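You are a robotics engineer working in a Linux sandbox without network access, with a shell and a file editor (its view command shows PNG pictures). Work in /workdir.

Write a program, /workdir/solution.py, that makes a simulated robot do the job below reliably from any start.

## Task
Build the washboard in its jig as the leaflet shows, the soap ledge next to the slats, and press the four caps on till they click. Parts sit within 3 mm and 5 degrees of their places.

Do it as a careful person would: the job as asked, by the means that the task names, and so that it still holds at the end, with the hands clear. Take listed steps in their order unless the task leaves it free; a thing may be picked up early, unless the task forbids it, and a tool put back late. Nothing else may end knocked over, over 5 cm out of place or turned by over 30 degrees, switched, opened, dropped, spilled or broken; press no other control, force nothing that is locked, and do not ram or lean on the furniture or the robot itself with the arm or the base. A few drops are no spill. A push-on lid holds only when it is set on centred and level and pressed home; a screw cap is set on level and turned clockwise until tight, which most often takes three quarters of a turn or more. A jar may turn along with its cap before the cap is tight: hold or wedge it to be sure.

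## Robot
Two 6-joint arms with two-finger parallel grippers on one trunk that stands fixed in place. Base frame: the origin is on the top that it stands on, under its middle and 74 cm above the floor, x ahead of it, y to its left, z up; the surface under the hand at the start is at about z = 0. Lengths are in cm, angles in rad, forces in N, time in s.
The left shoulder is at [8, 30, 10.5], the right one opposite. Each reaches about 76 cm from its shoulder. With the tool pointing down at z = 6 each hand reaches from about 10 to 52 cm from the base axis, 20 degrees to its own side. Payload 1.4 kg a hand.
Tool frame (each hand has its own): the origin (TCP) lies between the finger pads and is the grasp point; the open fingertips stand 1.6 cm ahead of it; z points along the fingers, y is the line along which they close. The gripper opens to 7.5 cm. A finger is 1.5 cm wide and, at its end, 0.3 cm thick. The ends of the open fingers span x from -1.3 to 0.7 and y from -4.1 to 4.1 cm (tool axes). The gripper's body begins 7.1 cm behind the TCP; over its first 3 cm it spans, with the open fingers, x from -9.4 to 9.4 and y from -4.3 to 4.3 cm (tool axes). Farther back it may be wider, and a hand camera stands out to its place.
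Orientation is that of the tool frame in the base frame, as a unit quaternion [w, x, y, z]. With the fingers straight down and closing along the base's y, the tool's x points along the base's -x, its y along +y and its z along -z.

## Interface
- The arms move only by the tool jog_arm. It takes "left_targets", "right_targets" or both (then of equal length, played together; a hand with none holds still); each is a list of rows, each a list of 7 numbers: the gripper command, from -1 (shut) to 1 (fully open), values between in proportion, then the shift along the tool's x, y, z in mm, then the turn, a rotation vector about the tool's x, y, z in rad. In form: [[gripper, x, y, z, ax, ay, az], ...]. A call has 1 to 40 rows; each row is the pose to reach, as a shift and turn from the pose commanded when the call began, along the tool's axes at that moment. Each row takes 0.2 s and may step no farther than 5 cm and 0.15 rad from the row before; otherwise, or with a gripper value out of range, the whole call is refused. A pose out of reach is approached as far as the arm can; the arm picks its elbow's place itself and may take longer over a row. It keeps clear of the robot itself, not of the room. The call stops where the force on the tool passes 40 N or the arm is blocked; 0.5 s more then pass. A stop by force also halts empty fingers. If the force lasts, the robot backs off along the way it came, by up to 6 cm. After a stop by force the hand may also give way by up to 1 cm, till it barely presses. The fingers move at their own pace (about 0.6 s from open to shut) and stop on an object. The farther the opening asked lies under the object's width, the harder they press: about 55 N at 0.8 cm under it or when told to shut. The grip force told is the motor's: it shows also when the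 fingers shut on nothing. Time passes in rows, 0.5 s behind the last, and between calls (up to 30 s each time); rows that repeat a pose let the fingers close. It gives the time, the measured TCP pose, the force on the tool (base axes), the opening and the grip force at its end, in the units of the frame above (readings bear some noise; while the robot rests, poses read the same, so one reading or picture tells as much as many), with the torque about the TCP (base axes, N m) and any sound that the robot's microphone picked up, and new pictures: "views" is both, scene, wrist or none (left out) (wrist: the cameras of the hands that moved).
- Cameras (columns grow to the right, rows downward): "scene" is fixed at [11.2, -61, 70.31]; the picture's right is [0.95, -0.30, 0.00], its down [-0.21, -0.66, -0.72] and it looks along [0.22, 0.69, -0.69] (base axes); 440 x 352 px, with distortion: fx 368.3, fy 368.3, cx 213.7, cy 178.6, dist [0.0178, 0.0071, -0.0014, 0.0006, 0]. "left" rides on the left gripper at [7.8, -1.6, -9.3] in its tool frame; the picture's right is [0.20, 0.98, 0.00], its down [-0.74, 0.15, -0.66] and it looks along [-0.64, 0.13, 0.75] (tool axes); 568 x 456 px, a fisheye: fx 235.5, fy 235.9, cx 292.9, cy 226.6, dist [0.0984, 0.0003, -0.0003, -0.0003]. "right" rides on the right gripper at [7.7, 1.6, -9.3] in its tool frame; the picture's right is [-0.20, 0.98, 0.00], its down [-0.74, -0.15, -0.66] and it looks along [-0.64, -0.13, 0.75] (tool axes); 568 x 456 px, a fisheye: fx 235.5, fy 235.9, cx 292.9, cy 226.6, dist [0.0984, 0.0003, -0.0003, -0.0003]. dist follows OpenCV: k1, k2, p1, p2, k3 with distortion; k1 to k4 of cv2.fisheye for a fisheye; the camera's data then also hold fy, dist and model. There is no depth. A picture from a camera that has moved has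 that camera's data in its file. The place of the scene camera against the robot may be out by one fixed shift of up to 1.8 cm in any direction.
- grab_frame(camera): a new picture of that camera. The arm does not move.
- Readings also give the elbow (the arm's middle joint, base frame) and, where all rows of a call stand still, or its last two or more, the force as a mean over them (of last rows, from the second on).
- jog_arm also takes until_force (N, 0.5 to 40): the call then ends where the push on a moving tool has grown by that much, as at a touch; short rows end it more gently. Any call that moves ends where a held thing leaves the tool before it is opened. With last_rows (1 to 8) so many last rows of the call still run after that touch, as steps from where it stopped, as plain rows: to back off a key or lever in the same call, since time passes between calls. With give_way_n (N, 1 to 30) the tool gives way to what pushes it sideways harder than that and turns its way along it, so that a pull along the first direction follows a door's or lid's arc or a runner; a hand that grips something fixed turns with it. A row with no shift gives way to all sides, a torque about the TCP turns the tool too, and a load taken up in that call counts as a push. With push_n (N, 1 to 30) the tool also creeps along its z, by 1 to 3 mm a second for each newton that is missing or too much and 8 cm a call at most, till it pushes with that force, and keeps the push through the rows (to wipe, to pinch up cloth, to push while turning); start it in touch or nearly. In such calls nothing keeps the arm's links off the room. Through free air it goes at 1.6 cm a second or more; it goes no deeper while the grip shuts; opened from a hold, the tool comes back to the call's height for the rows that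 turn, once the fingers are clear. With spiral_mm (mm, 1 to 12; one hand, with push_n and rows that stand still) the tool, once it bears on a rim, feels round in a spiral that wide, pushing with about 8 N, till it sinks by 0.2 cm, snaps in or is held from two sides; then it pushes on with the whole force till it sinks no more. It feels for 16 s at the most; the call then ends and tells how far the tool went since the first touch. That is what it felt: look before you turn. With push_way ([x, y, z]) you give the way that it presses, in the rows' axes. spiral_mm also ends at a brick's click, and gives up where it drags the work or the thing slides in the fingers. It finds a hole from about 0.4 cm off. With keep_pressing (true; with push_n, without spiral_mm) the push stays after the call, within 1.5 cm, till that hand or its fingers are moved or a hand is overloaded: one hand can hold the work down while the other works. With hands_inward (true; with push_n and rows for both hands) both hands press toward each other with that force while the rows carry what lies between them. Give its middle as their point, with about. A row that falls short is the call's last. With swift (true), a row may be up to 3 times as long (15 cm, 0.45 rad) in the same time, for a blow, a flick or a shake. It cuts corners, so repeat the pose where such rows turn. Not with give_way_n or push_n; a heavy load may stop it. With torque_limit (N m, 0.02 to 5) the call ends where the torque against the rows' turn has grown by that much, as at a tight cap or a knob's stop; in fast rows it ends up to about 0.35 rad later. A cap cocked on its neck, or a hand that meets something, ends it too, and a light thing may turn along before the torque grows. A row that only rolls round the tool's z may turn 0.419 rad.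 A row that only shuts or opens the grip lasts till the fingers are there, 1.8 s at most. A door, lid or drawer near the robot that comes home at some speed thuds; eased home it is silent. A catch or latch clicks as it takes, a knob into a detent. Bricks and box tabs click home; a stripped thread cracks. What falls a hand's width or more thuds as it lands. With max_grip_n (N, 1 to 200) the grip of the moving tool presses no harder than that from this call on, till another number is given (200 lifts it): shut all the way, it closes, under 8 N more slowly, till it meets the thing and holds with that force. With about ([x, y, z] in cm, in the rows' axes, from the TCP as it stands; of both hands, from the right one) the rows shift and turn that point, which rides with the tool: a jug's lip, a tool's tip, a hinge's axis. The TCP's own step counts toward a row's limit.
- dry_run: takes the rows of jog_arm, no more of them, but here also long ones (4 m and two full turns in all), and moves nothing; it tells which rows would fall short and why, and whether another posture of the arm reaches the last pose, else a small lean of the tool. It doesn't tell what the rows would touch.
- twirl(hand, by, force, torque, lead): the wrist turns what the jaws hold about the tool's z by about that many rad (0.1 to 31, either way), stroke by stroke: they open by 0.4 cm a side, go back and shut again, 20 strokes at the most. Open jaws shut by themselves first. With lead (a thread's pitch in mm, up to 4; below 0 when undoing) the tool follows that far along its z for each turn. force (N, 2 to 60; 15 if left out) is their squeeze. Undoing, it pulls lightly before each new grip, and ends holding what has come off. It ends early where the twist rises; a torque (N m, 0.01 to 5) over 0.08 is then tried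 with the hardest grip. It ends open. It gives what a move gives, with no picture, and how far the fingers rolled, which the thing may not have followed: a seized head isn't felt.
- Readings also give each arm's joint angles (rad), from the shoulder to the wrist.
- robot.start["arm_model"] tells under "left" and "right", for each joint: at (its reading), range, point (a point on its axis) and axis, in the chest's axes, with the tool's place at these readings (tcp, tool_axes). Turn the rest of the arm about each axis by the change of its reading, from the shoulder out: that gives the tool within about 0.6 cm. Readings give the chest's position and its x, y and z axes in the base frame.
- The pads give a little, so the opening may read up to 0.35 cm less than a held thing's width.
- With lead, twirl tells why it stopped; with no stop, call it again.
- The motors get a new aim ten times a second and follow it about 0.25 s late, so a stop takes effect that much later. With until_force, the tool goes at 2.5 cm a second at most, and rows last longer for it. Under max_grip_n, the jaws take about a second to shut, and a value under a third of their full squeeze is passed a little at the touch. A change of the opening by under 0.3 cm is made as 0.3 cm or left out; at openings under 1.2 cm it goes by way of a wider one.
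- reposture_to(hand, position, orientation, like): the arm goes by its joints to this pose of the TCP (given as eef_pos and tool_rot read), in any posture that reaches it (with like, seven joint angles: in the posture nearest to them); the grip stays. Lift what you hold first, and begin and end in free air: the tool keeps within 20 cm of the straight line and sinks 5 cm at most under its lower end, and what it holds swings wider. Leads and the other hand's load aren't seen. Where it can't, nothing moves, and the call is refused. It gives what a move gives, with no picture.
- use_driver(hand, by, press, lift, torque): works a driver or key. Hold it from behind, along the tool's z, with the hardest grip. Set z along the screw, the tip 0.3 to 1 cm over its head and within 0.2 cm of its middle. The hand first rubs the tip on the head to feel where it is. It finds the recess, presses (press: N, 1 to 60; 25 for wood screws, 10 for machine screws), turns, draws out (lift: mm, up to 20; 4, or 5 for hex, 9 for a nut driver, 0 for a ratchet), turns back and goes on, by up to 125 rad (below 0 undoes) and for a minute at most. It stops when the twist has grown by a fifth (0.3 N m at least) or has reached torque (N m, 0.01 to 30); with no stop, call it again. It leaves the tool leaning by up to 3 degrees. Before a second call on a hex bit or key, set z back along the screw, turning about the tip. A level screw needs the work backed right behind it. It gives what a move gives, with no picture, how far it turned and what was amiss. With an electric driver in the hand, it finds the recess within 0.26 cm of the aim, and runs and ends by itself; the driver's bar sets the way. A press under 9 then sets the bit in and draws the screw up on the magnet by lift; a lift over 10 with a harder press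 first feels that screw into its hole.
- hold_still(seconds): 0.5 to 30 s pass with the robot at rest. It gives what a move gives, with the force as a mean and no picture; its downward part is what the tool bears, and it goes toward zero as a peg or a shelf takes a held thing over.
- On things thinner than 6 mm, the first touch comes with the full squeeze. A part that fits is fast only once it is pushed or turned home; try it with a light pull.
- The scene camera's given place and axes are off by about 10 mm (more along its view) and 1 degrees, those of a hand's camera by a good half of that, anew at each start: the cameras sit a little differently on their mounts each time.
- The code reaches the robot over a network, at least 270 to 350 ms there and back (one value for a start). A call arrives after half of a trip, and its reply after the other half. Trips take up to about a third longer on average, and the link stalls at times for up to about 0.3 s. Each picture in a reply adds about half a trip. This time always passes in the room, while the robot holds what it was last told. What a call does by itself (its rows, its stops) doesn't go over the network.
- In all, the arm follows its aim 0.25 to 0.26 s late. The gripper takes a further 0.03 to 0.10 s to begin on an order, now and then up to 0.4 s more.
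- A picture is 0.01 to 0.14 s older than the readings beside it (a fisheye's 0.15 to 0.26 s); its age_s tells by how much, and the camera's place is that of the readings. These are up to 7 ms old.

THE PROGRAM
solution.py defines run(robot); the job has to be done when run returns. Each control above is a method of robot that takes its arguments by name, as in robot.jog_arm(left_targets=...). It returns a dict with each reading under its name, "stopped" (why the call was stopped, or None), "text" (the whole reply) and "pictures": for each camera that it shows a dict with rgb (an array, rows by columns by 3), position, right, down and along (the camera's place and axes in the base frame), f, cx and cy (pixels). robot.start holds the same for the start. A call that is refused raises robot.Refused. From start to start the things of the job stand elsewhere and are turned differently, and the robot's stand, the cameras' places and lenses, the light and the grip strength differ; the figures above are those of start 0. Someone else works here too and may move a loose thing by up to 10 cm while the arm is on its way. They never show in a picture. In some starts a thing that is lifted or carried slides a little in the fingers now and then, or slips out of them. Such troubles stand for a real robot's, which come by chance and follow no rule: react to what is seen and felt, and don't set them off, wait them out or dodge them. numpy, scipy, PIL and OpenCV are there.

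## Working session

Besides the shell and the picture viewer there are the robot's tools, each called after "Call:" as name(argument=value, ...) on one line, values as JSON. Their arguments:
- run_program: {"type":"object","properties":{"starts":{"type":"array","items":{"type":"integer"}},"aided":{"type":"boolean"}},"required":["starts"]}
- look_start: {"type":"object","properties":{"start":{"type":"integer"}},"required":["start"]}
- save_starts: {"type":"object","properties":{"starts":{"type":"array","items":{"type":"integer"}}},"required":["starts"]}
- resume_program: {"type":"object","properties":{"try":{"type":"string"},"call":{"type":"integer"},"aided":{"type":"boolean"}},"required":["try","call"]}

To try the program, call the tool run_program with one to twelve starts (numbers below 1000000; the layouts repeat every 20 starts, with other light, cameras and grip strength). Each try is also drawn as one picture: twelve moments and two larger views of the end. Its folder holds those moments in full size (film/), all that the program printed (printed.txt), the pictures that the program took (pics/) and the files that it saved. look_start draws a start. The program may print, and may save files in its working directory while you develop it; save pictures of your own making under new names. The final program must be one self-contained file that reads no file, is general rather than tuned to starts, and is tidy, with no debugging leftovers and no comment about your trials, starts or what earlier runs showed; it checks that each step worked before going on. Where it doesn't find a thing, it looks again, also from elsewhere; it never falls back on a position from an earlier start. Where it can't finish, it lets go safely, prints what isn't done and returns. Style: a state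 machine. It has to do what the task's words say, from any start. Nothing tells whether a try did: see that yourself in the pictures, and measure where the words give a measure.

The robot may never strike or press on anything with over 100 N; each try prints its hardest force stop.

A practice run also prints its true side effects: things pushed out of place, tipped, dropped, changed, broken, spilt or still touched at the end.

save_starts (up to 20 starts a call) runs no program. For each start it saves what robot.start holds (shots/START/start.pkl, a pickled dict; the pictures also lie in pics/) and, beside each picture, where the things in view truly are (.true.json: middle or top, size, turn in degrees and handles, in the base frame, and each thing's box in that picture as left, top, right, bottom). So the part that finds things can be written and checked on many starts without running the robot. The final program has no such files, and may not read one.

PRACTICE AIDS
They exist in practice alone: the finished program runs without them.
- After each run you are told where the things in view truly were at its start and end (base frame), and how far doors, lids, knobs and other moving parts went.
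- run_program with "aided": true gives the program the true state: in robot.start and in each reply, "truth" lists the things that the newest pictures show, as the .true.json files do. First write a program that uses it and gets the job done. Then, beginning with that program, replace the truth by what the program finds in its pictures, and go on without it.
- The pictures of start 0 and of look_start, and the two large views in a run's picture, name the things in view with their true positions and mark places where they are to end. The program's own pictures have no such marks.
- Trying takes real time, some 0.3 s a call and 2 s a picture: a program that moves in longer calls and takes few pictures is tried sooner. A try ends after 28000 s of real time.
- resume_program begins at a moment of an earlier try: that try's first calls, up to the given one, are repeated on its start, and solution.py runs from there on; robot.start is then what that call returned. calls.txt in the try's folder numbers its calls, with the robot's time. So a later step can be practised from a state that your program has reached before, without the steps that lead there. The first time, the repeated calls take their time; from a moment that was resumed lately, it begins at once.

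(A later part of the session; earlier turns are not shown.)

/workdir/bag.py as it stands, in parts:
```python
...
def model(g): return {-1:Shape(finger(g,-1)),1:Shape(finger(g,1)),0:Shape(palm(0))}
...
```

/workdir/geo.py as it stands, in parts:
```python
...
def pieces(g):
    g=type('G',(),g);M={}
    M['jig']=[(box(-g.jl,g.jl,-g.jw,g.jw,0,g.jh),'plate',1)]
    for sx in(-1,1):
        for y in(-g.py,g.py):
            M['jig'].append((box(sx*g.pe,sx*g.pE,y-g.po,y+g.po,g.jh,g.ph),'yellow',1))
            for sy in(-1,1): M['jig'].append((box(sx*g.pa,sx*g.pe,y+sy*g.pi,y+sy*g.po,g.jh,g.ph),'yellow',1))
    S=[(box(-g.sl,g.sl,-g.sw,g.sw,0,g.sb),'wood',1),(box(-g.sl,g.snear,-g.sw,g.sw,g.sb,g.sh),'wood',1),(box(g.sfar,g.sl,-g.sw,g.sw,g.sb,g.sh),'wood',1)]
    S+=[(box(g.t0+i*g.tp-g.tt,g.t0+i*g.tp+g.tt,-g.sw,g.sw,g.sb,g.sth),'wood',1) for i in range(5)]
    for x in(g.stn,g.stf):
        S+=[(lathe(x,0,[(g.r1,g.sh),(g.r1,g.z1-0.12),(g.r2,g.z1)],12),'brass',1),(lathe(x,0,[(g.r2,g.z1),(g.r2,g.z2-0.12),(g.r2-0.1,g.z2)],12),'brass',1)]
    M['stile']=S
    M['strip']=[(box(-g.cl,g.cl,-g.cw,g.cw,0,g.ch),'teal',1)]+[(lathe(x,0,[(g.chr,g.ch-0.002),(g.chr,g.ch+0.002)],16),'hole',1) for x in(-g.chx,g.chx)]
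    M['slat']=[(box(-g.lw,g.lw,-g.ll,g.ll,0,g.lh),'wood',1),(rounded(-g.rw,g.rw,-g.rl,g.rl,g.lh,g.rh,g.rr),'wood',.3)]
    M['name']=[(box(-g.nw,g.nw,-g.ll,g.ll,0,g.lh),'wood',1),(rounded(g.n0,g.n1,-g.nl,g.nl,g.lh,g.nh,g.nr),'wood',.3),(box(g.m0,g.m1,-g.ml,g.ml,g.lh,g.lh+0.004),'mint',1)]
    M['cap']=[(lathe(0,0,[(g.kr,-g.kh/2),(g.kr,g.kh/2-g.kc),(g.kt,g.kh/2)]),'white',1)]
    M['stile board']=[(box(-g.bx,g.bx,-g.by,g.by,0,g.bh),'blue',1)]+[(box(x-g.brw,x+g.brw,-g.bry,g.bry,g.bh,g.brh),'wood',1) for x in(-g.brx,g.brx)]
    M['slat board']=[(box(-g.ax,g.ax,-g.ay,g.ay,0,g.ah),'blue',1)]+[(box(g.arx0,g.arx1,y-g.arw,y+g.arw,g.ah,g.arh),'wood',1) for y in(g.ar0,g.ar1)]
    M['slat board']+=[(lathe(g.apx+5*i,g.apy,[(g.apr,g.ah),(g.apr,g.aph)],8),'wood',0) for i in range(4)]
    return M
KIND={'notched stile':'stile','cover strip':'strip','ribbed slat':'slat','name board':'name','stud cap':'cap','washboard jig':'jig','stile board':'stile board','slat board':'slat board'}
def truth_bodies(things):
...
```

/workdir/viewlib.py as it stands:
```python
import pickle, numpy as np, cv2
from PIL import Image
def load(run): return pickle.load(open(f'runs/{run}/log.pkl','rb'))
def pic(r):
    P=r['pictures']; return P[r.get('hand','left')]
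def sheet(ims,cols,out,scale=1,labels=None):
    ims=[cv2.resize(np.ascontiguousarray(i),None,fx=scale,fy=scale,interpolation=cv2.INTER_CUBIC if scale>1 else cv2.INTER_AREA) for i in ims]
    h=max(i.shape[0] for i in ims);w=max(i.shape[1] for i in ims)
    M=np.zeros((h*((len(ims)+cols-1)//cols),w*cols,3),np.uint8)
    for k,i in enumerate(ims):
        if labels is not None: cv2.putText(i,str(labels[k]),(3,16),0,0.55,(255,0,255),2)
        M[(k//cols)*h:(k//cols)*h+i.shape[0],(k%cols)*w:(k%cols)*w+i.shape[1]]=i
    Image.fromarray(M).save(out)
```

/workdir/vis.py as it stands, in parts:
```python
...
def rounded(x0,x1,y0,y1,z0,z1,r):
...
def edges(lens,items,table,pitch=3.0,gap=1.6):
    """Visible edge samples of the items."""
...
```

View /workdir/v/a.png

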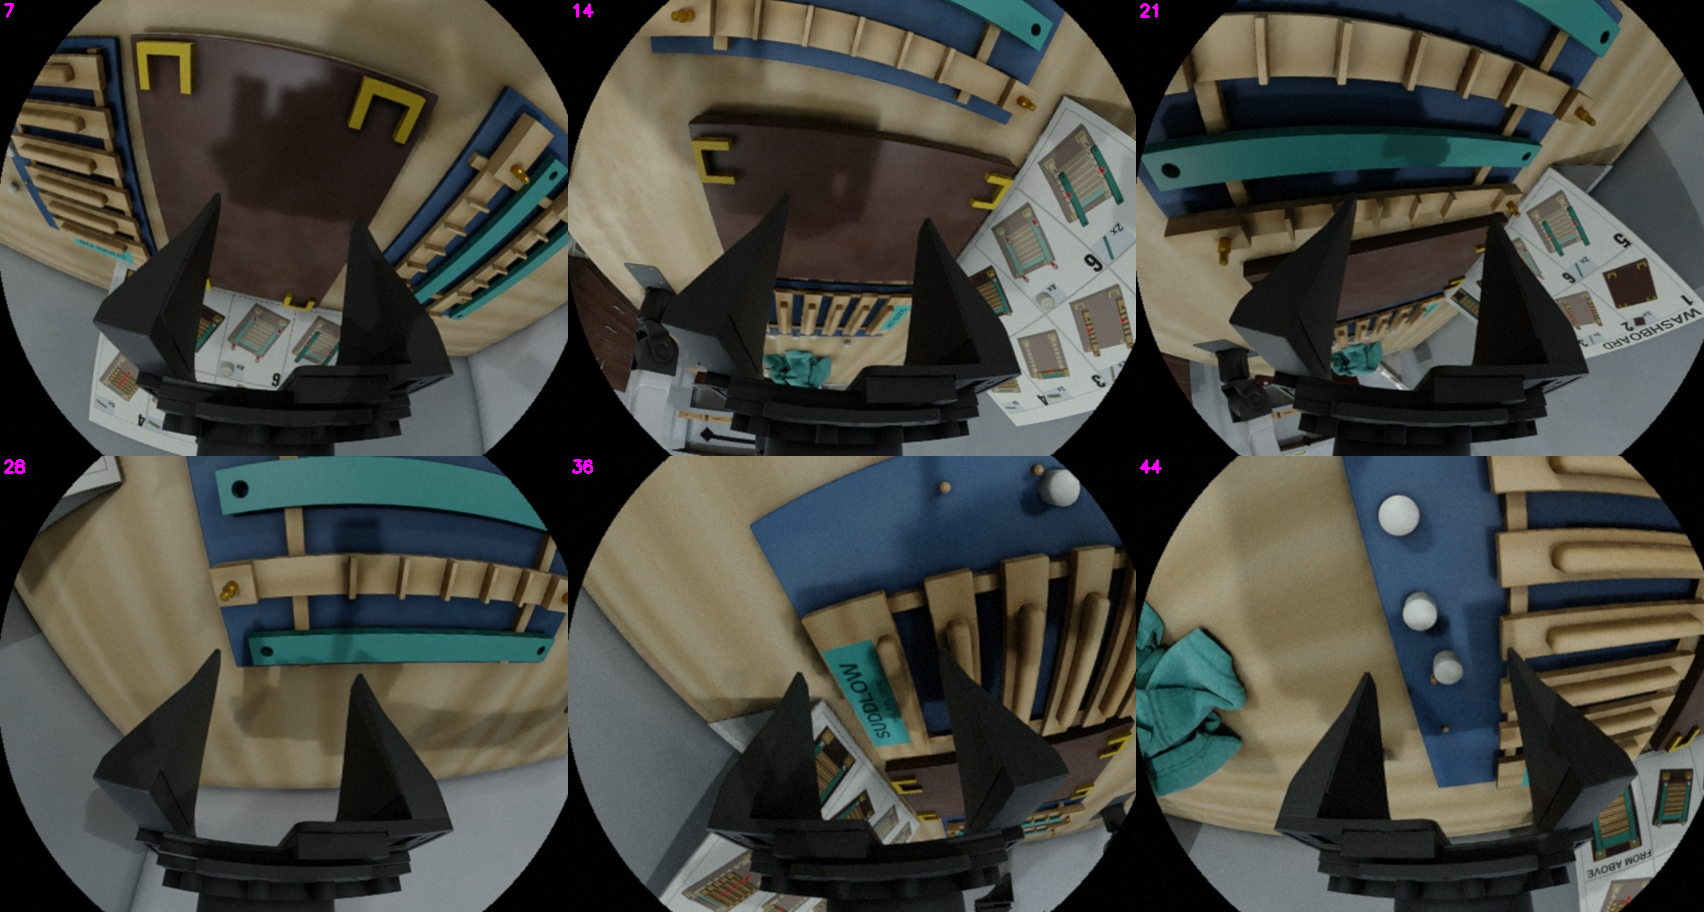

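```bash
cd /workdir && cat a3.py a4.py; python -c "import scipy,numpy,cv2;print(scipy.__version__,numpy.__version__,cv2.__version__)"; python -c "
import pickle,json,numpy as np
for s in range(20):
    th={}
    for c in ('scene','left','right'):
        for t in json.load(open(f'shots/{s}/pics/000_{c}.true.json'))['things']: th[(t['name'],tuple(t['centre']))]=t
    print(s,'; '.join('%s %s %d%s'%(t['name'].split()[-1] if 'board' not in t['name'] else t['name'][:4]+'B',tuple(t['centre']),t['yaw'],' tilt%d'%t['tilt'] if t['tilt'] else '') for t in th.values() if t['name'] in('notched stile','washboard jig','stud cap','cover strip') or 'leaf' in t['name']).replace(', ',','))
"
```

```text
from ba import *
from kin import Chain,rot
np.set_printoptions(suppress=True,precision=2,linewidth=200)
g,B,cams,masks,B0=pickle.load(open('ba2.pkl','rb'));_,X=pickle.load(open('bag.pkl','rb'))
L=load('005_start1');s=L[0];C={h:Chain(s['arm_model'][h],np.array(s['chest position'])) for h in('left','right')}
def dq(r,h,cam):
    T=cam@inv(X[('a',h)]);c=C[h];qr=c.ik(np.array(r[h+'_eef_pos']),rot(r[h+'_tool_rot']))[0];qt=c.ik(T[:3,3],T[:3,:3],qr)[0]
    return qr,qt-qr,T[:3,3]-r[h+'_eef_pos']
prev={}
for i in list(range(15,29))+list(range(30,42)):
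    h=L[i]['hand'];qr,d,dp=dq(L[i],h,cams[i]);print(i,h[0],qr,(d*1000).round().astype(int),dp,np.sign(qr-prev.get(h,qr)).astype(int));prev[h]=qr
L=load('006_start1');M={k:Shape(v) for k,v in pieces(g).items()}
for i,r in enumerate(L):
    if str(r.get('tag')).startswith('back') and r.get('pictures'):
        h=r['hand'];p=pic(r);cam,f=fitcam(Lens(p),p['rgb'].astype(np.float32),masks[h],M,B,cam_pose(p))
        qr,d,dp=dq(r,h,cam);print(i,h[0],r['tag'],(d*1000).round(1),dp,round(f,2))
from ba import *
from kin import Chain,rot
np.set_printoptions(suppress=True,precision=2,linewidth=200)
g,B,cams,masks,B0=pickle.load(open('ba2.pkl','rb'));_,X=pickle.load(open('bag.pkl','rb'))
L=load('005_start1');s=L[0];C={h:Chain(s['arm_model'][h],np.array(s['chest position'])) for h in('left','right')}
for h,I in(('left',range(6,30)),('right',range(30,49))):
  D=[]
  for i in I:
    r=L[i];c=C[h];T=cams[i]@inv(X[('a',h)]);p=np.array(r[h+'_eef_pos']);R=rot(r[h+'_tool_rot']);q=c.ik(p,R)[0]
    e=np.r_[T[:3,3]-p,Rotation.from_matrix(T[:3,:3]@R.T).as_rotvec()];_,_,J,P=c.fk(q,True)
    D.append((e,J,R,p,P,q))
    if h=='left' and i%2==0 or h=='right': print(i,p,e[:3],'world',np.degrees(e[3:]),'tool',np.degrees(R.T@e[3:]))
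  def feats(name,J,R,p,P,q):
    if name=='joint': return J
    if name=='jointrot': return np.vstack([np.zeros((3,6)),J[3:]])
    if name=='tool': return np.block([[R,np.zeros((3,3))],[np.zeros((3,3)),R]])
    if name=='world': return np.eye(6)
    if name=='base': return np.array([np.r_[np.cross(a,p-P[0]),a] for a in np.eye(3)]+[np.r_[a,0,0,0] for a in np.eye(3)]).T
    if name=='sag': return np.array([J[:,j]*np.cross(J[3:,j],m-P[j])[2] for j,m in((1,(P[2]+2*P[3]+p)/4),(2,(2*P[3]+p)/3),(3,(p+P[3])/2),(4,p))]).T
    if name=='links': return np.array([np.r_[P[2]-P[1],0,0,0],np.r_[P[3]-P[2],0,0,0]]).T
    if name=='gain': return J*q
  for names in(['joint'],['joint','sag'],['tool','world'],['joint','tool'],['joint','tool','sag'],['joint','tool','base'],['joint','tool','base','sag'],['joint','tool','base','sag','links'],['joint','jointrot','tool','base','sag'],['joint','tool','base','sag','gain']):
    w=np.r_[1,1,1,20,20,20][:,None]
    A=np.vstack([np.hstack([feats(n,*d[1:]) for n in names])*w for d in D]);b=np.concatenate([d[0]*w[:,0] for d in D])
    x=np.linalg.lstsq(A,b,rcond=1e-5)[0];res=(b-A@x).reshape(-1,6)
    print(h,names,res[:,:3].std(0),np.degrees(res[:,3:].std(0)/20), (x*1000).round().astype(int) if len(names)<3 or names==['joint','tool','sag'] else '')
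1.16.1 2.3.5 4.12.0
0 stile (33.6,33.1,3.3) -87; strip (38.1,37.3,2.1) -88; stile (38.7,21.7,3.3) -88; strip (38.5,26.9,2.1) -88; cap (27.8,-32.8,1.6) 90; cap (32.8,-32.8,1.6) 90; cap (41.0,-33.9,1.6) 92; cap (44.9,-32.8,1.6) 86
1 stile (36.2,20.9,3.3) -93; strip (36.5,26.0,2.1) -93; stile (35.6,10.5,3.3) -93; strip (35.9,15.7,2.1) -93; cap (26.5,-41.8,1.6) 87; cap (31.5,-42.0,1.6) 87; cap (35.5,-41.2,1.6) -38; cap (44.3,-49.6,0.9) 143 tilt88
2 stile (27.5,23.7,3.3) 86; strip (36.9,28.7,2.1) -90; stile (36.9,13.1,3.3) -90; strip (36.9,18.3,2.1) -90; cap (27.8,-42.8,1.6) 90; cap (32.8,-42.8,1.6) 90; cap (37.8,-42.8,1.6) 90; cap (42.8,-42.8,1.6) 90
3 stile (35.5,28.6,3.3) -88; strip (35.4,33.8,2.1) -88; stile (35.9,18.2,3.3) -88; strip (35.7,23.4,2.1) -88; cap (28.4,-36.3,1.6) -147; cap (32.2,-37.7,1.6) 89; cap (37.2,-37.7,1.6) 89; cap (44.4,-38.9,1.6) 22
4 stile (32.9,14.2,3.3) -87; strip (32.6,19.4,2.1) -87; stile (23.1,1.8,3.2) -89 tilt6; strip (33.2,9.0,2.1) -87; cap (22.8,-47.8,1.6) 90; cap (29.2,-46.5,1.6) 140; cap (32.8,-47.8,1.6) 90; cap (39.2,-49.3,1.6) 67
5 stile (36.3,21.2,3.3) -79; strip (35.3,26.3,2.1) -79; stile (38.2,11.0,3.3) -79; strip (37.2,16.1,2.1) -79; cap (27.1,-42.0,1.6) 88; cap (32.8,-40.7,1.6) 51; cap (37.1,-42.2,1.6) 88; cap (46.8,-42.6,1.6) -101
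6 stile (30.4,26.0,3.3) -86; strip (30.0,31.2,2.1) -86; stile (31.1,15.7,3.3) -86; strip (30.8,20.9,2.1) -86; cap (21.1,-36.6,1.6) -89; cap (27.8,-37.8,1.6) 90; cap (32.8,-37.8,1.6) 90; cap (40.9,-37.2,1.6) -115
7 stile (35.7,21.7,3.3) -91; strip (35.8,26.9,2.1) -91; stile (35.5,11.3,3.3) -91; strip (35.6,16.5,2.1) -91; cap (27.7,-43.5,1.6) 93; cap (32.7,-43.3,1.6) 93; cap (37.7,-43.1,1.6) 93; cap (42.5,-40.9,1.6) -98
8 stile (37.8,26.9,3.3) -86; strip (37.5,32.1,2.1) -86; stile (38.5,16.5,3.3) -86; strip (38.2,21.7,2.1) -86; cap (27.2,-38.5,1.6) 90; cap (32.2,-38.4,1.6) 90; cap (37.2,-38.4,1.6) 90; cap (42.2,-38.4,1.6) 90
9 stile (30.6,29.9,3.3) -88; strip (30.5,35.1,2.1) -88; stile (30.9,19.5,3.3) -88; strip (30.8,24.7,2.1) -88; cap (23.7,-31.6,1.6) -14; cap (27.8,-32.8,1.6) 90; cap (32.8,-32.8,1.6) 90; cap (37.8,-34.8,1.6) 147
10 stile (38.8,25.1,3.3) -90; strip (38.8,30.3,2.1) -90; stile (25.6,13.3,2.9) 91 tilt5; strip (38.8,19.9,2.1) -90; cap (27.8,-37.8,1.6) 90; cap (34.2,-37.3,1.6) 19; cap (37.8,-37.8,1.6) 90; cap (42.8,-37.8,1.6) 90
11 stile (37.7,34.3,3.3) -89; strip (37.6,39.5,2.1) -89; stile (38.0,23.9,3.3) -89; strip (37.9,29.1,2.1) -89; cap (26.9,-27.4,1.6) 88; cap (31.9,-27.5,1.6) 88; cap (36.9,-27.6,1.6) 88; cap (46.1,-26.3,1.6) -102
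12 stile (29.2,31.3,3.3) -87; strip (37.0,36.2,2.1) -86; stile (38.0,20.7,3.3) -86; strip (37.7,25.8,2.1) -86; cap (27.8,-32.8,1.6) 90; cap (32.8,-32.8,1.6) 90; cap (37.8,-32.8,1.6) 90; cap (42.8,-32.8,1.6) 90
13 stile (37.9,27.7,3.3) -95; strip (38.3,32.9,2.1) -95; stile (37.0,17.3,3.3) -95; strip (37.5,22.5,2.1) -95; cap (27.8,-37.8,1.6) 90; cap (32.8,-37.8,1.6) 90; cap (38.8,-36.5,1.6) -22; cap (42.5,-35.8,1.6) -173
14 stile (37.7,23.7,3.3) -91; strip (37.9,28.9,2.1) -91; stile (37.4,13.3,3.3) -91; strip (37.6,18.5,2.1) -91; cap (26.8,-42.1,1.6) -126; cap (32.8,-42.8,1.6) 90; cap (37.8,-42.8,1.6) 90; cap (47.3,-42.3,1.6) 16
15 stile (36.3,31.3,3.3) -78; strip (35.2,36.4,2.1) -78; stile (33.2,20.4,3.3) -77; strip (37.3,26.2,2.1) -78; cap (27.8,-32.8,1.6) 90; cap (33.9,-32.2,1.6) 58; cap (39.2,-31.8,1.6) -32; cap (42.8,-32.8,1.6) 90
16 stile (31.9,27.2,3.3) -92; strip (32.1,32.4,2.1) -92; stile (28.7,16.7,3.3) 85; strip (31.7,22.0,2.1) -92; cap (22.8,-37.8,1.6) 90; cap (27.8,-37.8,1.6) 90; cap (32.8,-37.8,1.6) 90; cap (36.5,-37.6,1.6) -18
17 stile (37.7,31.9,3.3) -99; strip (38.5,37.0,2.1) -99; stile (36.2,21.6,3.3) -99; strip (36.9,26.7,2.1) -99; cap (27.8,-32.8,1.6) 90; cap (32.8,-32.8,1.6) 90; cap (38.8,-31.8,1.6) -148; cap (43.4,-37.7,0.8) -93 tilt180
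18 stile (27.3,32.5,3.3) -88; strip (27.1,37.7,2.1) -88; stile (27.6,22.2,3.3) -88; strip (27.4,27.4,2.1) -88; cap (17.8,-32.8,1.6) 90; cap (22.8,-32.8,1.6) 90; cap (27.8,-32.8,1.6) 90; cap (31.9,-32.0,1.6) -95
19 stile (36.1,28.1,3.3) -83; strip (35.5,33.2,2.1) -83; stile (37.4,17.7,3.3) -83; strip (36.8,22.9,2.1) -83; cap (27.8,-37.8,1.6) 90; cap (32.8,-37.8,1.6) 90; cap (37.8,-37.8,1.6) 90; cap (47.2,-40.8,0.9) -10 tilt86
```

```bash
mkdir -p /workdir/src && cd /workdir && cat > src/p1.py <<'EOF'
"""Builds the washboard in its jig, guided by the hand cameras.

Every part has a solid model. The models' edges are matched to each picture, and a Kalman filter keeps
the places of the parts together with the errors of the arms' readings. A state machine takes the parts
in the leaflet's order: find, grip, carry, seat, let go, check.

Lengths are in cm and angles in rad. A pose is a 4 x 4 matrix. A twist is a shift and a rotation vector
in a pose's own axes. The x axis of a long part runs along it, and its origin is on its underside.
"""
import itertools
from types import SimpleNamespace

import cv2
import numpy as np
from scipy.linalg import block_diag
from scipy.ndimage import gaussian_filter1d
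from scipy.spatial import ConvexHull
from scipy.spatial.transform import Rotation

DEG = np.pi / 180


# ---------------------------------------------------------------- poses

def step(twist):
    """The pose, or stack of poses, that a twist leads to."""
    twist = np.asarray(twist, float)
    out = np.zeros(twist.shape[:-1] + (4, 4))
    turns = Rotation.from_rotvec(twist[..., 3:].reshape(-1, 3).copy()).as_matrix()
    out[..., :3, :3] = turns.reshape(twist.shape[:-1] + (3, 3))
    out[..., :3, 3] = twist[..., :3]
    out[..., 3, 3] = 1
    return out


def pose(x=0., y=0., z=0., roll=0., pitch=0., yaw=0.):
    """The pose of a shift and a rotation vector; arrays give a stack of poses."""
    return step(np.stack(np.broadcast_arrays(x, y, z, roll, pitch, yaw), -1))


def framed(position, rotation):
    return step(np.r_[position, rotation.as_rotvec()])


def inv(frame):
    return np.linalg.inv(frame)


def diff(first, second):
    """The twist that leads from the first pose to the second."""
    between = inv(first) @ second
    turns = Rotation.from_matrix(between[..., :3, :3].reshape(-1, 3, 3)).as_rotvec()
    return np.concatenate([between[..., :3, 3], turns.reshape(between.shape[:-2] + (3,))], -1)


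def apply(frame, points):
    return np.asarray(points, float) @ frame[..., :3, :3].swapaxes(-1, -2) + frame[..., None, :3, 3]


def adjoint(frame):
    """The matrix that takes a twist from the frame's own axes to those it is given in."""
    turn = frame[:3, :3]
    return np.block([[turn, np.cross(frame[:3, 3], turn.T).T], [np.zeros((3, 3)), turn]])


def heading(frame):
    """The angle of the frame about the vertical, told by its y axis."""
    return np.arctan2(-frame[..., 0, 1], frame[..., 1, 1])


def wrap(angle):
    return (angle + np.pi) % (2 * np.pi) - np.pi


def raised(frame, height):
    return pose(z=height) @ frame


def grid(*values):
    """All combinations of the values, one array for each argument."""
    return [column.ravel() for column in np.meshgrid(*values, indexing='ij')]


DOWN = pose(pitch=np.pi)
HALF_TURN = pose(yaw=np.pi)


# ---------------------------------------------------------------- solid models

PAINTS = dict(table=(150, 128, 90), wood=(150, 120, 78), blue=(38, 62, 92), teal=(40, 105, 95),
              mint=(55, 150, 135), plate=(72, 52, 50), yellow=(150, 130, 30), brass=(120, 85, 15),
              white=(160, 160, 155), black=(25, 25, 25), hole=(8, 25, 22))
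PAINT = {name: number for number, name in enumerate(PAINTS)}


def tone(rgb):
    return np.log(np.maximum(rgb, 0) + 12)


TONES = tone(np.array(list(PAINTS.values()), float))


def box(xs, ys, zs):
    return np.array(list(itertools.product(xs, ys, zs)), float)


def both(size):
    return -size, size


def lathe(x, y, profile, sides=12):
    """A round piece about the vertical through (x, y), from (radius, height) pairs."""
    angle = np.arange(sides) * 2 * np.pi / sides
    rim = np.c_[np.cos(angle), np.sin(angle), np.zeros(sides)] * 2 / (1 + np.cos(np.pi / sides))
    return np.vstack([rim * radius + (x, y, z) for radius, z in profile])


def bar(xs, ys, zs, radius):
    """A box whose upright and upper edges are rounded."""
    points = []
    for (x, sx), (y, sy) in itertools.product(zip(xs, (-1, 1)), zip(ys, (-1, 1))):
        core = np.array([x - sx * radius, y - sy * radius, zs[1] - radius])
        for around, up in zip(*grid(np.linspace(0, np.pi / 2, 4), np.linspace(0, np.pi / 2, 4))):
            way = np.array([sx * np.cos(around) * np.cos(up), sy * np.sin(around) * np.cos(up), np.sin(up)])
            points.append(core + radius * way)
            if up == 0:
                points.append([*points[-1][:2], zs[0]])
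    return np.unique(np.round(points, 9), axis=0)


class Shape:
    """Convex pieces, each given as (corners, paint, weight of its edges), with points along their edges."""

    def __init__(self, pieces):
        self.pieces, rows = [], []
        for corners, paint, weight in pieces:
            hull = ConvexHull(corners)
            _, first, face = np.unique(hull.equations.round(5) + 0., axis=0, return_index=True, return_inverse=True)
            planes = hull.equations[first]
            self.pieces.append((planes, PAINT[paint], corners.min(0), corners.max(0)))
            for (a, m), b in np.ndenumerate(hull.neighbors):
                if face[a] < face[b]:
                    start, end = corners[np.delete(hull.simplices[a], m)]
                    length = np.linalg.norm(end - start)
                    count = max(1, round(length / 0.12))
                    same = np.r_[(end - start) / length, planes[face[a], :3], planes[face[b], :3],
                                 length / count, weight]
                    rows.append(np.c_[np.linspace(start, end, 2 * count + 1)[1::2], np.tile(same, (count, 1))])
        rows = np.vstack(rows)
        self.points, self.tangent, self.normal_a, self.normal_b = np.split(rows[:, :12], 4, axis=1)
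        self.length, self.weight = rows[:, 12], rows[:, 13]
        self.sharp = (self.normal_a * self.normal_b).sum(1) < 0.75
        self.low = np.min([piece[2] for piece in self.pieces], 0)
        self.high = np.max([piece[3] for piece in self.pieces], 0)
        self.outline = self.points[np.unique((self.points / 0.6).round(), axis=0, return_index=True)[1]]

    def distance(self, points, limit):
        """About how far the points, in the shape's axes, lie outside it, up to the limit."""
        out = np.full(len(points), float(limit))
        near = np.flatnonzero(((points > self.low - limit) & (points < self.high + limit)).all(1))
        for planes, _, low, high in self.pieces:
            close = near[((points[near] > low - limit) & (points[near] < high + limit)).all(1)]
            out[close] = np.minimum(out[close], (points[close] @ planes[:, :3].T + planes[:, 3]).max(1))
        return out


STILE_Y = 7.3
STUD_X = (-10.4, 12.8)
SLAT_X = (4.3, 1.3, -1.7, -4.7, -7.7)
NAME_X = 8.75
PLATE_TOP, NOTCH_FLOOR, STILE_TOP, STRIP_TOP, STUD_TOP = 1.8, 2.5, 3.4, 4.3, 5.1
BOARD_TOP, RAIL_TOP = 0.8, 1.6
CAP_RADIUS, CAP_HALF = 0.9, 0.75


def build_shapes():
    jig = [(box(both(15.25), both(10.47), (0, 1.7)), 'plate', 1)]
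    for end, y in itertools.product((-1, 1), both(STILE_Y)):
        jig.append((box((end * 14.07, end * 14.8), (y - 1.98, y + 1.98), (1.7, 2.55)), 'yellow', 1))
        jig += [(box((end * 11.64, end * 14.07), (y + side * 1.26, y + side * 1.98), (1.7, 2.55)), 'yellow', 1)
                for side in (-1, 1)]
    blocks = [(-14, -9.06), (11.52, 14)] + [(x + 1.345, x + 1.655) for x in SLAT_X]
    stile = [(box(both(14), both(1.2), (0, 0.63)), 'wood', 1)]
    stile += [(box(xs, both(1.2), (0.63, 1.48)), 'wood', 1) for xs in blocks]
    for x in STUD_X:
        stile.append((lathe(x, 0, [(0.385, 1.48), (0.385, 2.3), (0.26, 2.42)]), 'brass', 1))
        stile.append((lathe(x, 0, [(0.26, 2.42), (0.26, 3.13), (0.16, 3.25)]), 'brass', 1))
    strip = [(box(both(12.8), both(1.2), (0, 0.85)), 'teal', 1)]
    strip += [(lathe(x, 0, [(0.45, 0.848), (0.45, 0.852)], 16), 'hole', 1) for x in both(11.6)]
    slat = [(box(both(8.5), both(1.3), (0, 0.71)), 'wood', 1),
            (bar(both(5.94), both(0.59), (0.71, 2.09), 0.46), 'wood', 0.3)]
    name = [(box(both(8.5), both(2.7), (0, 0.71)), 'wood', 1),
            (bar(both(5.93), (-2.53, -1.45), (0.71, 2.05), 0.36), 'wood', 0.3),
            (box(both(5.89), (-1.06, 2.55), (0.71, 0.714)), 'mint', 1)]
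    cap = [(lathe(0, 0, [(CAP_RADIUS, -CAP_HALF), (CAP_RADIUS, 0.35), (0.57, CAP_HALF)], 20), 'white', 1),
           (lathe(0, 0, [(0.3, -0.752), (0.3, -0.748)]), 'black', 1)]
    stile_board = [(box(both(15), both(10.5), (0, 0.63)), 'blue', 1)]
    stile_board += [(box((x - 0.48, x + 0.48), both(10), (0.63, 1.48)), 'wood', 1) for x in both(9.03)]
    slat_board = [(box(both(15), both(12), (0, 0.65)), 'blue', 1)]
    slat_board += [(box((-14.3, 15.05), (y - 0.47, y + 0.47), (0.65, 1.5)), 'wood', 1) for y in (-4.3, 10.3)]
    slat_board += [(lathe(x, -9.8, [(0.18, 0.65), (0.18, 1.1)], 8), 'wood', 0) for x in (-11, -6, -1, 4)]
    pieces = {'jig': jig, 'stile board': stile_board, 'slat board': slat_board, 'stile': stile,
              'name board': name, 'slat': slat, 'strip': strip, 'cap': cap}
    return {kind: Shape(parts) for kind, parts in pieces.items()}


def finger_shape(side):
    """A finger in the tool's axes, with its pad at y = 0."""
    levels = [box((0.7, far), (side * inner, side * outer), [z]) for z, far, inner, outer in
              ((1.6, -0.51, 0, 0.26), (-1.09, -2.84, 0.07, 0.74), (-4.7, -6.1, 0.31, 2.24), (-6.1, -6.1, 0.31, 2.5))]
    return Shape([(np.vstack(levels[i:i + 2]), 'black', weight) for i, weight in enumerate((1, 1, 0))])


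SHAPES = build_shapes()
FINGERS = {side: finger_shape(side) for side in (-1, 1)}
PALM = Shape([(box((-5.5, 1.0), both(4.6), (-9, -5.9)), 'black', 0),
              (box((-5, 0.9), both(6.2), (-6.9, -5.9)), 'black', 0),
              (box(both(3), both(3), (-16, -9)), 'black', 0)])
HAND_BACK = np.c_[tuple(grid(np.linspace(-9.4, 9.4, 13), np.linspace(-4.3, 4.3, 7), [-7.1]))]
FINGER_TIP = 1.6
FULL_OPENING = 7.5


def hand_points(opening):
    """Points on the outside of the hand, in the tool's axes."""
    return np.vstack([FINGERS[side].outline + (0, side * opening / 2, 0) for side in (-1, 1)] + [HAND_BACK])
EOF
cat > src/p2.py <<'EOF'


# ---------------------------------------------------------------- pictures

CLUTTER = 0.12
SAMPLES_PER_CLUE = 6.
PROFILE_STEP = 0.5


class Lens:
    """A fisheye lens."""

    def __init__(self, picture):
        self.focal = np.array([picture['f'], picture['fy']])
        self.centre = np.array([picture['cx'], picture['cy']])
        self.size = np.array(picture['rgb'].shape[1::-1])
        self.terms = np.r_[np.array(picture['dist'], float)[::-1], 1]
        self.angles = np.linspace(0, 1.7, 2000)
        self.radii = self.bend(self.angles)

    def bend(self, angle):
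        return angle * np.polyval(self.terms, angle * angle)

    def project(self, points):
        across = np.hypot(points[..., 0], points[..., 1]) + 1e-12
        radius = self.bend(np.arctan2(across, points[..., 2]))
        return points[..., :2] * (radius / across)[..., None] * self.focal + self.centre

    def rays(self, pixels):
        flat = (pixels - self.centre) / self.focal
        radius = np.hypot(flat[..., 0], flat[..., 1]) + 1e-12
        angle = np.interp(radius, self.radii, self.angles)
        return np.concatenate([flat * (np.sin(angle) / radius)[..., None], np.cos(angle)[..., None]], -1)

    def shows(self, pixels, margin=4):
        inside = ((pixels > margin) & (pixels < self.size - 1 - margin)).all(-1)
        return inside & (np.linalg.norm(pixels - self.centre, axis=-1) < 280 - margin)


def sample(image, pixels):
    columns, rows = (pixels[..., i].astype(np.float32) for i in (0, 1))
    return cv2.remap(image, columns, rows, cv2.INTER_CUBIC, borderMode=cv2.BORDER_REPLICATE)


def crosses(origin, reciprocal, low, high):
    """Which rays from the origin pass through the box."""
    a, b = (low - origin) * reciprocal, (high - origin) * reciprocal
    leave = np.maximum(a, b).min(1)
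    return (np.minimum(a, b).max(1) <= leave) & (leave > 0)


def cast(rays, items, table):
    """Depth, item number, paint and normal of what each ray from the origin meets. Items are (shape, pose)."""
    up = table[:3, 2]
    depth = np.minimum(table[:3, 3] @ up / np.minimum(rays @ up, -1e-3), 1e4)
    who, paint, normal = np.full(len(rays), -1), np.full(len(rays), PAINT['table']), np.tile(up, (len(rays), 1))
    for number, (shape, frame) in enumerate(items):
        turn = frame[:3, :3]
        origin, ways = -turn.T @ frame[:3, 3], rays @ turn + 1e-12
        near = np.flatnonzero(crosses(origin, 1 / ways, shape.low, shape.high))
        ways, reciprocal = ways[near], 1 / ways[near]
        for planes, colour, low, high in shape.pieces if len(near) else ():
            close = np.flatnonzero(crosses(origin, reciprocal, low, high))
            slope = ways[close] @ planes[:, :3].T
            meet = -(planes[:, :3] @ origin + planes[:, 3]) / slope
            enter = np.where(slope < 0, meet, -1e9)
            face, enter, leave = enter.argmax(1), enter.max(1), np.where(slope > 0, meet, 1e9).min(1)
            hit = (enter > 0) & (enter < leave) & (enter < depth[near[close]])
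            at = near[close[hit]]
            depth[at], who[at], paint[at], normal[at] = enter[hit], number, colour, planes[face[hit], :3] @ turn.T
    return depth, who, paint, normal


def edge_points(lens, shape, frame, spacing):
    """Rows of point, pixel, normal in the picture and weight along the edges that face the camera."""
    towards = inv(frame)[:3, 3] - shape.points
    a, b = (shape.normal_a * towards).sum(1) > 0, (shape.normal_b * towards).sum(1) > 0
    index = np.flatnonzero(((a != b) | (a & b & shape.sharp)) & (shape.weight > 0))
    points = apply(frame, shape.points[index])
    pixels = lens.project(points)
    along = (lens.project(points + 0.01 * shape.tangent[index] @ frame[:3, :3].T) - pixels) / 0.01
    scale = np.linalg.norm(along, axis=1) + 1e-9
    spaced = np.diff(np.floor(np.cumsum(np.minimum(scale * shape.length[index] / spacing, 1))), prepend=0) > 0
    rows = np.c_[points, pixels, -along[:, 1] / scale, along[:, 0] / scale, shape.weight[index]]
    return rows[spaced & lens.shows(pixels) & (points[:, 2] > 0.5)]


def visible_edges(lens, items, table, wanted, spacing):
    """Samples of the wanted items' edges that the picture should show, with the change of tone across each."""
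    found = [edge_points(lens, *items[number], spacing) for number in wanted]
    item, rows = np.repeat(wanted, [len(rows) for rows in found]), np.vstack(found)
    points, pixels, normals = rows[:, :3], rows[:, 3:5], rows[:, 5:7]
    rays = lens.rays(pixels + np.array([-1.6, 1.6, -0.3, 0.3])[:, None, None] * normals)
    depth, who, paint, facing = (values.reshape(4, len(rows), *values.shape[1:])
                                 for values in cast(rays.reshape(-1, 3), items, table))
    distance, spots = np.linalg.norm(points, axis=1), rays * depth[..., None]

    def one_face(a, b):
        level = np.abs(((spots[a] - spots[b]) * facing[a]).sum(1)) < 0.08
        return (paint[a] == paint[b]) & ((facing[a] * facing[b]).sum(1) > 0.8) & level

    def one_side(a, b):
        close = np.abs(depth[a] - depth[b]) < 0.06 * distance
        return one_face(a, b) | ((who[a] == who[b]) & (paint[a] == paint[b]) & close & (paint[0] != paint[1]))

    keep = np.minimum(depth[2], depth[3]) > 0.99 * distance - 0.05
    keep &= ~one_face(0, 1) & ~one_face(2, 3) & one_side(0, 2) & one_side(1, 3)
    points, pixels, normals, paint, facing = points[keep], pixels[keep], normals[keep], paint[:, keep], facing[:, keep]
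    slope = np.stack([((lens.project(points + nudge) - pixels) * normals).sum(1) / 1e-3
                      for nudge in np.eye(3) * 1e-3], 1)
    shade = SHADING * ((facing[1] - facing[0]) @ table[:3, 2])
    return SimpleNamespace(item=item[keep], point=points, pixel=pixels, normal=normals, weight=rows[keep, 7],
                           slope=slope, change=TONES[paint[1]] - TONES[paint[0]] + shade[:, None],
                           paint=paint, facing=facing, who=who[:, keep])


SHADING = 0.0


def edge_candidates(image, edges, reach):
    """Where, within reach along each sample's normal, the picture has a fitting edge, and how well it fits."""
    offsets = np.arange(-reach - 3, reach + 3.01, PROFILE_STEP)
    line = edges.pixel[:, None] + offsets[:, None] * edges.normal[:, None]
    tangent = edges.normal[:, None, ::-1] * (1, -1)
    profile = sum(sample(image, line + k * tangent) for k in (-1, 0, 1)) / 3
    steep = np.linalg.norm(gaussian_filter1d(profile, 0.7 / PROFILE_STEP, axis=1, order=1)[:, 6:-6], axis=2)
    tones = tone(gaussian_filter1d(profile, 0.7 / PROFILE_STEP, axis=1))
    change, expected = tones[:, 10:-2] - tones[:, 2:-10], 0.85 * edges.change[:, None]
    miss = change - expected
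    tolerance = 0.1 + 0.53 * np.sqrt(3) * expected.std(2)
    match = np.exp(-0.5 * (3 * miss.var(2) / tolerance ** 2 + (miss.mean(2) / 0.8) ** 2))
    size = (change ** 2).sum(2)
    crest = (steep[:, 1:-1] > steep[:, :-2]) & (steep[:, 1:-1] >= steep[:, 2:])
    quality = np.where(crest, (match * size / (size + 0.04))[:, 1:-1], 0)
    best, row = np.argsort(-quality, 1)[:, :6 if reach > 8 else 3], np.arange(len(quality))[:, None]
    a, b, c = (steep[row, best + k] for k in range(3))
    fine = np.clip(0.5 * (a - c) / np.minimum(a - 2 * b + c, -1e-9), -1, 1)
    return -reach + PROFILE_STEP * (best + 1 + fine), quality[row, best]


def twist_rows(edges, chosen, frame):
    """How the chosen samples move along their normals with a twist of the frame that carries them."""
    slope, turn = edges.slope[chosen], frame[:3, :3]
    return np.c_[slope @ turn, np.cross(edges.point[chosen] - frame[:3, 3], slope) @ turn]


def anneal(rows, weight, offsets, quality, mean, root, guess, reach):
    """Fits a state to edge candidates, from many beginnings and with an ever narrower kernel.

    The state's prior has the given mean and the covariance root @ root.T; rows @ state are the samples'
    offsets. Returns the new mean and root, and how well each sample is met.
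    """
    spread = rows @ root
    size, modes = np.linalg.eigh(spread.T @ spread / len(rows))
    size, modes = np.sqrt(size[size > 1e-4][-24:]), modes[:, size > 1e-4][:, -24:]
    spread, offsets = spread @ modes, offsets - (rows @ mean)[:, None]
    unit = np.eye(len(size))
    first = np.linalg.solve(spread.T @ spread + unit, spread.T @ (rows @ (guess - mean)))
    beginnings = np.random.default_rng(0).normal(size=(min(48, int(reach ** 2) // 6), len(size)))
    tries = first + np.r_[np.zeros((1, len(size))), beginnings * np.minimum(1, reach / 5 / size)]
    for width in np.geomspace(0.4 * reach, max(0.7, reach / 14), 8):
        pull = quality * np.exp(-0.5 * ((offsets - (tries @ spread.T)[..., None]) / width) ** 2)
        total = pull.sum(2)
        trust = weight * total / (total + CLUTTER) / (SAMPLES_PER_CLUE * width ** 2)
        aim = (pull * offsets).sum(2) / (total + 1e-12)
        information = (spread.T * trust[:, None]) @ spread + unit
        tries = np.linalg.solve(information, ((trust * aim) @ spread)[..., None])[..., 0]
    total = (quality * np.exp(-0.5 * ((offsets - (tries @ spread.T)[..., None]) / width) ** 2)).sum(2)
    best = np.argmax(np.log1p(total / CLUTTER) @ weight / SAMPLES_PER_CLUE - 0.5 * (tries ** 2).sum(1))
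    shrink = np.linalg.cholesky(np.linalg.inv(information[best])) - unit
    return (mean + root @ (modes @ tries[best]), root + root @ modes @ shrink @ modes.T,
            total[best] / (total[best] + CLUTTER))
EOF
cat > src/p3.py <<'EOF'


# ---------------------------------------------------------------- the arms' kinematics

JOINTS = [0, 1, 3, 4, 5, 6]
WOBBLE = np.r_[[0.08] * 3, [0.004] * 3]
ARM_ERRORS = np.r_[[0.01] * 6, [0.3] * 3, [0.008] * 3, [0.008] * 4, [0.3] * 3, [0.04] * 3, WOBBLE]


class Chain:
    """Forward and inverse kinematics of one arm, for stacks of joint angles or poses."""

    def __init__(self, model, chest):
        self.home, self.limits = np.array(model['at'])[JOINTS], np.array(model['range'])[JOINTS]
        self.points, axes = np.array(model['point'])[JOINTS] + chest, np.array(model['axis'])[JOINTS]
        self.axes = axes / np.linalg.norm(axes, axis=1)[:, None]
        self.tool = framed(np.array(model['tcp']) + chest, Rotation.from_matrix(np.array(model['tool_axes']).T))
        self.screws = np.zeros((6, 4, 4))
        self.screws[:, :3, :3] = np.cross(np.eye(3), self.axes[:, None])
        self.screws[:, :3, 3] = np.cross(self.points, self.axes)

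    def forward(self, angles):
        """The tool's poses, their Jacobians in the tool's axes, and a point on each joint's axis."""
        frame, axes, points = np.tile(np.eye(4), (len(angles), 1, 1)), [], []
        for screw, axis, point, angle in zip(self.screws, self.axes, self.points, (angles - self.home).T):
            axes.append(frame[:, :3, :3] @ axis)
            points.append(frame[:, :3, :3] @ point + frame[:, :3, 3])
            angle = angle[:, None, None]
            frame = frame @ (np.eye(4) + np.sin(angle) * screw + (1 - np.cos(angle)) * (screw @ screw))
        frame, axes, points = frame @ self.tool, np.stack(axes, 1), np.stack(points, 1)
        columns = [np.cross(axes, frame[:, None, :3, 3] - points) @ frame[:, :3, :3], axes @ frame[:, :3, :3]]
        return frame, np.concatenate(columns, 2).swapaxes(1, 2), points

    def solve(self, poses):
        """Joint angles for the poses, and how far these stay from their limits (below 0 if out of reach)."""
        poses = poses.reshape(-1, 4, 4)
        home_wrist = inv(self.tool) @ np.r_[self.points[5], 1]
        wrist = (poses @ home_wrist)[:, :2] - self.points[0, :2]
        bearing = np.arctan2(wrist[:, 1], wrist[:, 0])
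        angles = np.tile([0, 0.5, 1.2, 1.2, np.pi / 2, 0], (len(poses), 1))
        angles[:, 0] = bearing * self.axes[0, 2]
        angles[:, 5] = wrap(heading(poses) - bearing) * np.sign(self.axes[5] @ -self.tool[:3, 2])
        scale = np.r_[1, 1, 1, 20, 20, 20]
        busy, miss = np.arange(len(poses)), np.zeros(len(poses))
        for _ in range(14):
            frame, jacobian, _ = self.forward(angles[busy])
            error, jacobian = diff(frame, poses[busy]) * scale, jacobian * scale[:, None]
            miss[busy] = np.abs(error).max(1)
            back = jacobian.swapaxes(1, 2)
            change = np.linalg.solve(back @ jacobian + 0.1 * np.eye(6), back @ error[..., None])[..., 0]
            angles[busy] += change / np.maximum(1, np.abs(change).max(1, keepdims=True) / 0.5)
            busy = busy[miss[busy] > 1e-3]
            if not len(busy):
                break
        angles[:, 5] = wrap(angles[:, 5])
        slack = np.minimum(angles - self.limits[:, 0], self.limits[:, 1] - angles).min(1)
        return angles, np.where(miss < 0.01, slack, -1)

    def error_basis(self, frame):
        """How each of the arm's errors twists the tool: joint zeros, mounting, sag, the hand's seat, wobble."""
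        _, (jacobian,), (points,) = self.forward(self.solve(frame)[0])
        tip, axes = frame[:3, 3], frame[:3, :3] @ jacobian[3:]
        loads = ((points[2] + 2 * points[3] + tip) / 4, (2 * points[3] + tip) / 3, (points[3] + tip) / 2, tip)
        sag = [jacobian[:, j] * np.cross(axes[:, j], load - points[j])[2] / 20 for j, load in enumerate(loads, 1)]
        return np.c_[jacobian, adjoint(inv(frame) @ pose(*self.points[0])), np.array(sag).T, np.eye(6), np.eye(6)]
EOF
cat > build.sh <<'EOF'
#!/bin/bash
# wb.py: the program as a module; solution.py: the same plus an optional dev tail
cd /workdir; cat src/p[0-9].py > wb.py; cat wb.py $@ > solution.py
EOF
chmod +x build.sh; cat src/p[0-9].py > wb.py; cat > t2.py <<'EOF'
import time;t=time.time()
from wb import *
import pickle
print(time.time()-t)
np.set_printoptions(suppress=True,precision=2,linewidth=200)
s=pickle.load(open('shots/0/start.pkl','rb'))
for h in('left','right'):
    c=Chain(s['arm_model'][h],np.array(s['chest position']))
    rng=np.random.default_rng(0)
    q=rng.uniform([-1.4,-.3,.3,0,.9,-2],[1.4,1.3,2.2,1.5,2.2,2],(2000,6));T=c.forward(q)[0];ok=(T[:,2,3]>0)&(T[:,2,3]<25)&(T[:,2,2]<-.7)
    q,T=q[ok],T[ok];t=time.time();q2,sl=c.solve(T);print(len(q),time.time()-t,(np.abs(q2-q).max(1)<1e-2).mean(),(sl>0).mean())
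    t=time.time();c.error_basis(T[0]);print(time.time()-t)
    print(q[np.abs(q2-q).max(1)>1e-2][:5],q2[np.abs(q2-q).max(1)>1e-2][:5])
print({k:(len(v.points),len(v.outline)) for k,v in SHAPES.items()},len(hand_points(3)))
EOF
python t2.py
```

```text
1.0506927967071533
463 0.014838218688964844 1.0 1.0
0.002841949462890625
[] []
463 0.014693975448608398 1.0 1.0
0.0018649101257324219
[] []
{'jig': (3564, 572), 'stile board': (3176, 632), 'slat board': (4092, 790), 'stile': (2648, 366), 'name board': (2544, 300), 'slat': (1918, 245), 'strip': (1056, 196), 'cap': (396, 33)} 359
```

```bash
cd /workdir && df -h . /tmp && du -sh runs && ls runs/006_start1 runs/006_start1/pics | head -40 && head -20 runs/006_start1/calls.txt | cut -c1-200 && python -c "
from viewlib import *
L=load('007_start1');print(L[-1]['text']);print(L[-5]['text'])
L=load('006_start1');print(L[3]['text']);print({k:v for k,v in pic(L[3]).items() if k!='rgb'})"
```

```text
Filesystem      Size  Used Avail Use% Mounted on
/dev/vda        252G  1.7G   80G   2% /
/dev/vda        252G  1.7G   80G   2% /
149M	runs
runs/006_start1:
calls.txt
film
film.png
log.pkl
pics
printed.txt
solution.py

runs/006_start1/pics:
000_left.json
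000_left.png
000_right.json
000_right.png
000_scene.json
000_scene.png
001_left.json
001_left.png
002_left.json
002_left.png
004_left.json
004_left.png
005_left.json
005_left.png
006_left.json
006_left.png
008_left.json
008_left.png
009_left.json
009_left.png
010_right.json
010_right.png
012_right.json
012_right.png
013_right.json
013_right.png
014_right.json
014_right.png
016_right.json
016_right.png
1 3.5 s jog_arm
2 5.7 s jog_arm
3 7.9 s jog_arm
4 10.2 s jog_arm
5 12.4 s jog_arm
6 14.7 s jog_arm
7 17.1 s jog_arm
8 21.1 s jog_arm
9 23.3 s jog_arm
10 25.6 s jog_arm
11 27.8 s jog_arm
12 30.0 s jog_arm
13 32.3 s jog_arm
14 34.7 s jog_arm
15 38.1 s jog_arm
16 42.0 s jog_arm
17 44.6 s jog_arm
18 45.9 s jog_arm
19 47.9 s jog_arm
20 49.1 s jog_arm
t: 230.7
left_eef_pos: [39.76, 29.66, 10.92]
left_tool_rot: [-0.01, -0.001, 1.0, -0.002]
left_contact_force: [-0.6, -0.2, -0.5]
left_mean force: [-0.21, 0.14, -0.45]
left_wrist_torque: [0.0, 0.0, 0.03]
left_width: 7.49
left_gripper_force: 0.1
left_joint angles: [0.007, 0.449, 0.0, 1.34, 1.374, 1.567, 0.009]
left_elbow: [19.4, 29.93, 34.31]
right_eef_pos: [38.19, -6.88, 3.93]
right_tool_rot: [0.036, -0.675, 0.737, -0.004]
right_contact_force: [-2.8, -1.4, -0.5]
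right_mean force: [-3.85, -2.47, -1.19]
right_wrist_torque: [-0.02, -0.02, -0.01]
right_width: 0.0
right_gripper_force: 40.7
right_joint angles: [0.703, 0.564, 0.0, 1.435, 1.072, 1.574, -0.78]
right_elbow: [18.31, -19.59, 32.81]
right joints allow a turn about the tool's z of: [2.967, -1.222]
chest position: [0.0, -0.01, 10.52]
chest axes: [[1.0, 0.0, 0.0], [0.0, 1.0, 0.0], [0.0, 0.0, 1.0]]
t: 221.8
left_eef_pos: [39.76, 29.65, 10.92]
left_tool_rot: [-0.01, -0.001, 1.0, -0.002]
left_contact_force: [-0.5, -0.8, 0.0]
left_wrist_torque: [0.02, -0.02, -0.03]
left_width: 7.49
left_gripper_force: 0.2
left_joint angles: [0.007, 0.449, 0.0, 1.34, 1.374, 1.567, 0.009]
left_elbow: [19.4, 29.93, 34.31]
right_eef_pos: [37.96, -7.05, 3.92]
right_tool_rot: [0.046, -0.675, 0.736, -0.009]
right_contact_force: [5.0, 3.9, 0.4]
right_wrist_torque: [-0.08, 0.09, 0.02]
right_width: 0.0
right_gripper_force: 41.5
right_joint angles: [0.707, 0.532, 0.0, 1.484, 1.031, 1.585, -0.778]
right_elbow: [17.69, -20.01, 33.21]
right joints allow a turn about the tool's z of: [2.967, -1.222]
chest position: [0.0, -0.01, 10.52]
chest axes: [[1.0, 0.0, 0.0], [0.0, 1.0, 0.0], [0.0, 0.0, 1.0]]
stopped in row 13 (right hand): the force on the tool changed by as much as was asked; the commanded pose now lies on the row's line, as far along as the tool got
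t: 7.9
left_eef_pos: [42.08, 36.02, 25.95]
left_tool_rot: [0.537, -0.001, 0.844, 0.003]
left_contact_force: [1.6, -0.8, 1.5]
left_mean force: [1.72, 0.08, 1.69]
left_wrist_torque: [0.03, 0.0, 0.01]
left_width: 3.8
left_gripper_force: 0.1
left_joint angles: [-0.255, -0.377, 0.0, 1.981, 0.417, 1.346, -0.112]
left_elbow: [-1.39, 28.1, 35.09]
right_eef_pos: [20.41, -51.92, 11.73]
right_tool_rot: [-0.004, 0.0, 1.0, -0.003]
right_contact_force: [0.2, -0.3, 0.2]
right_mean force: [-0.03, 0.17, -0.08]
right_wrist_torque: [0.0, 0.0, -0.02]
right_width: 7.49
right_gripper_force: 0.1
right_joint angles: [-0.857, 0.065, 0.0, 1.792, 1.286, 1.581, -0.857]
right_elbow: [8.4, -32.8, 36.8]
left joints allow a turn about the tool's z of: [1.92, -2.094]
chest position: [0.0, -0.01, 10.52]
chest axes: [[1.0, 0.0, 0.0], [0.0, 1.0, 0.0], [0.0, 0.0, 1.0]]
{'position': array([30.32, 34.37, 22.92]), 'right': array([-0.0894,  0.9795, -0.1809]), 'down': array([-0.2813,  0.1494,  0.9479]), 'along': array([0.9554, 0.1356, 0.2621]), 'f': 235.5, 'cx': 292.9, 'cy': 226.6, 'fy': 235.9, 'dist': array([ 0.0984,  0.0003, -0.0003, -0.0003]), 'model': 'fisheye', 'age_s': 0.202}
```

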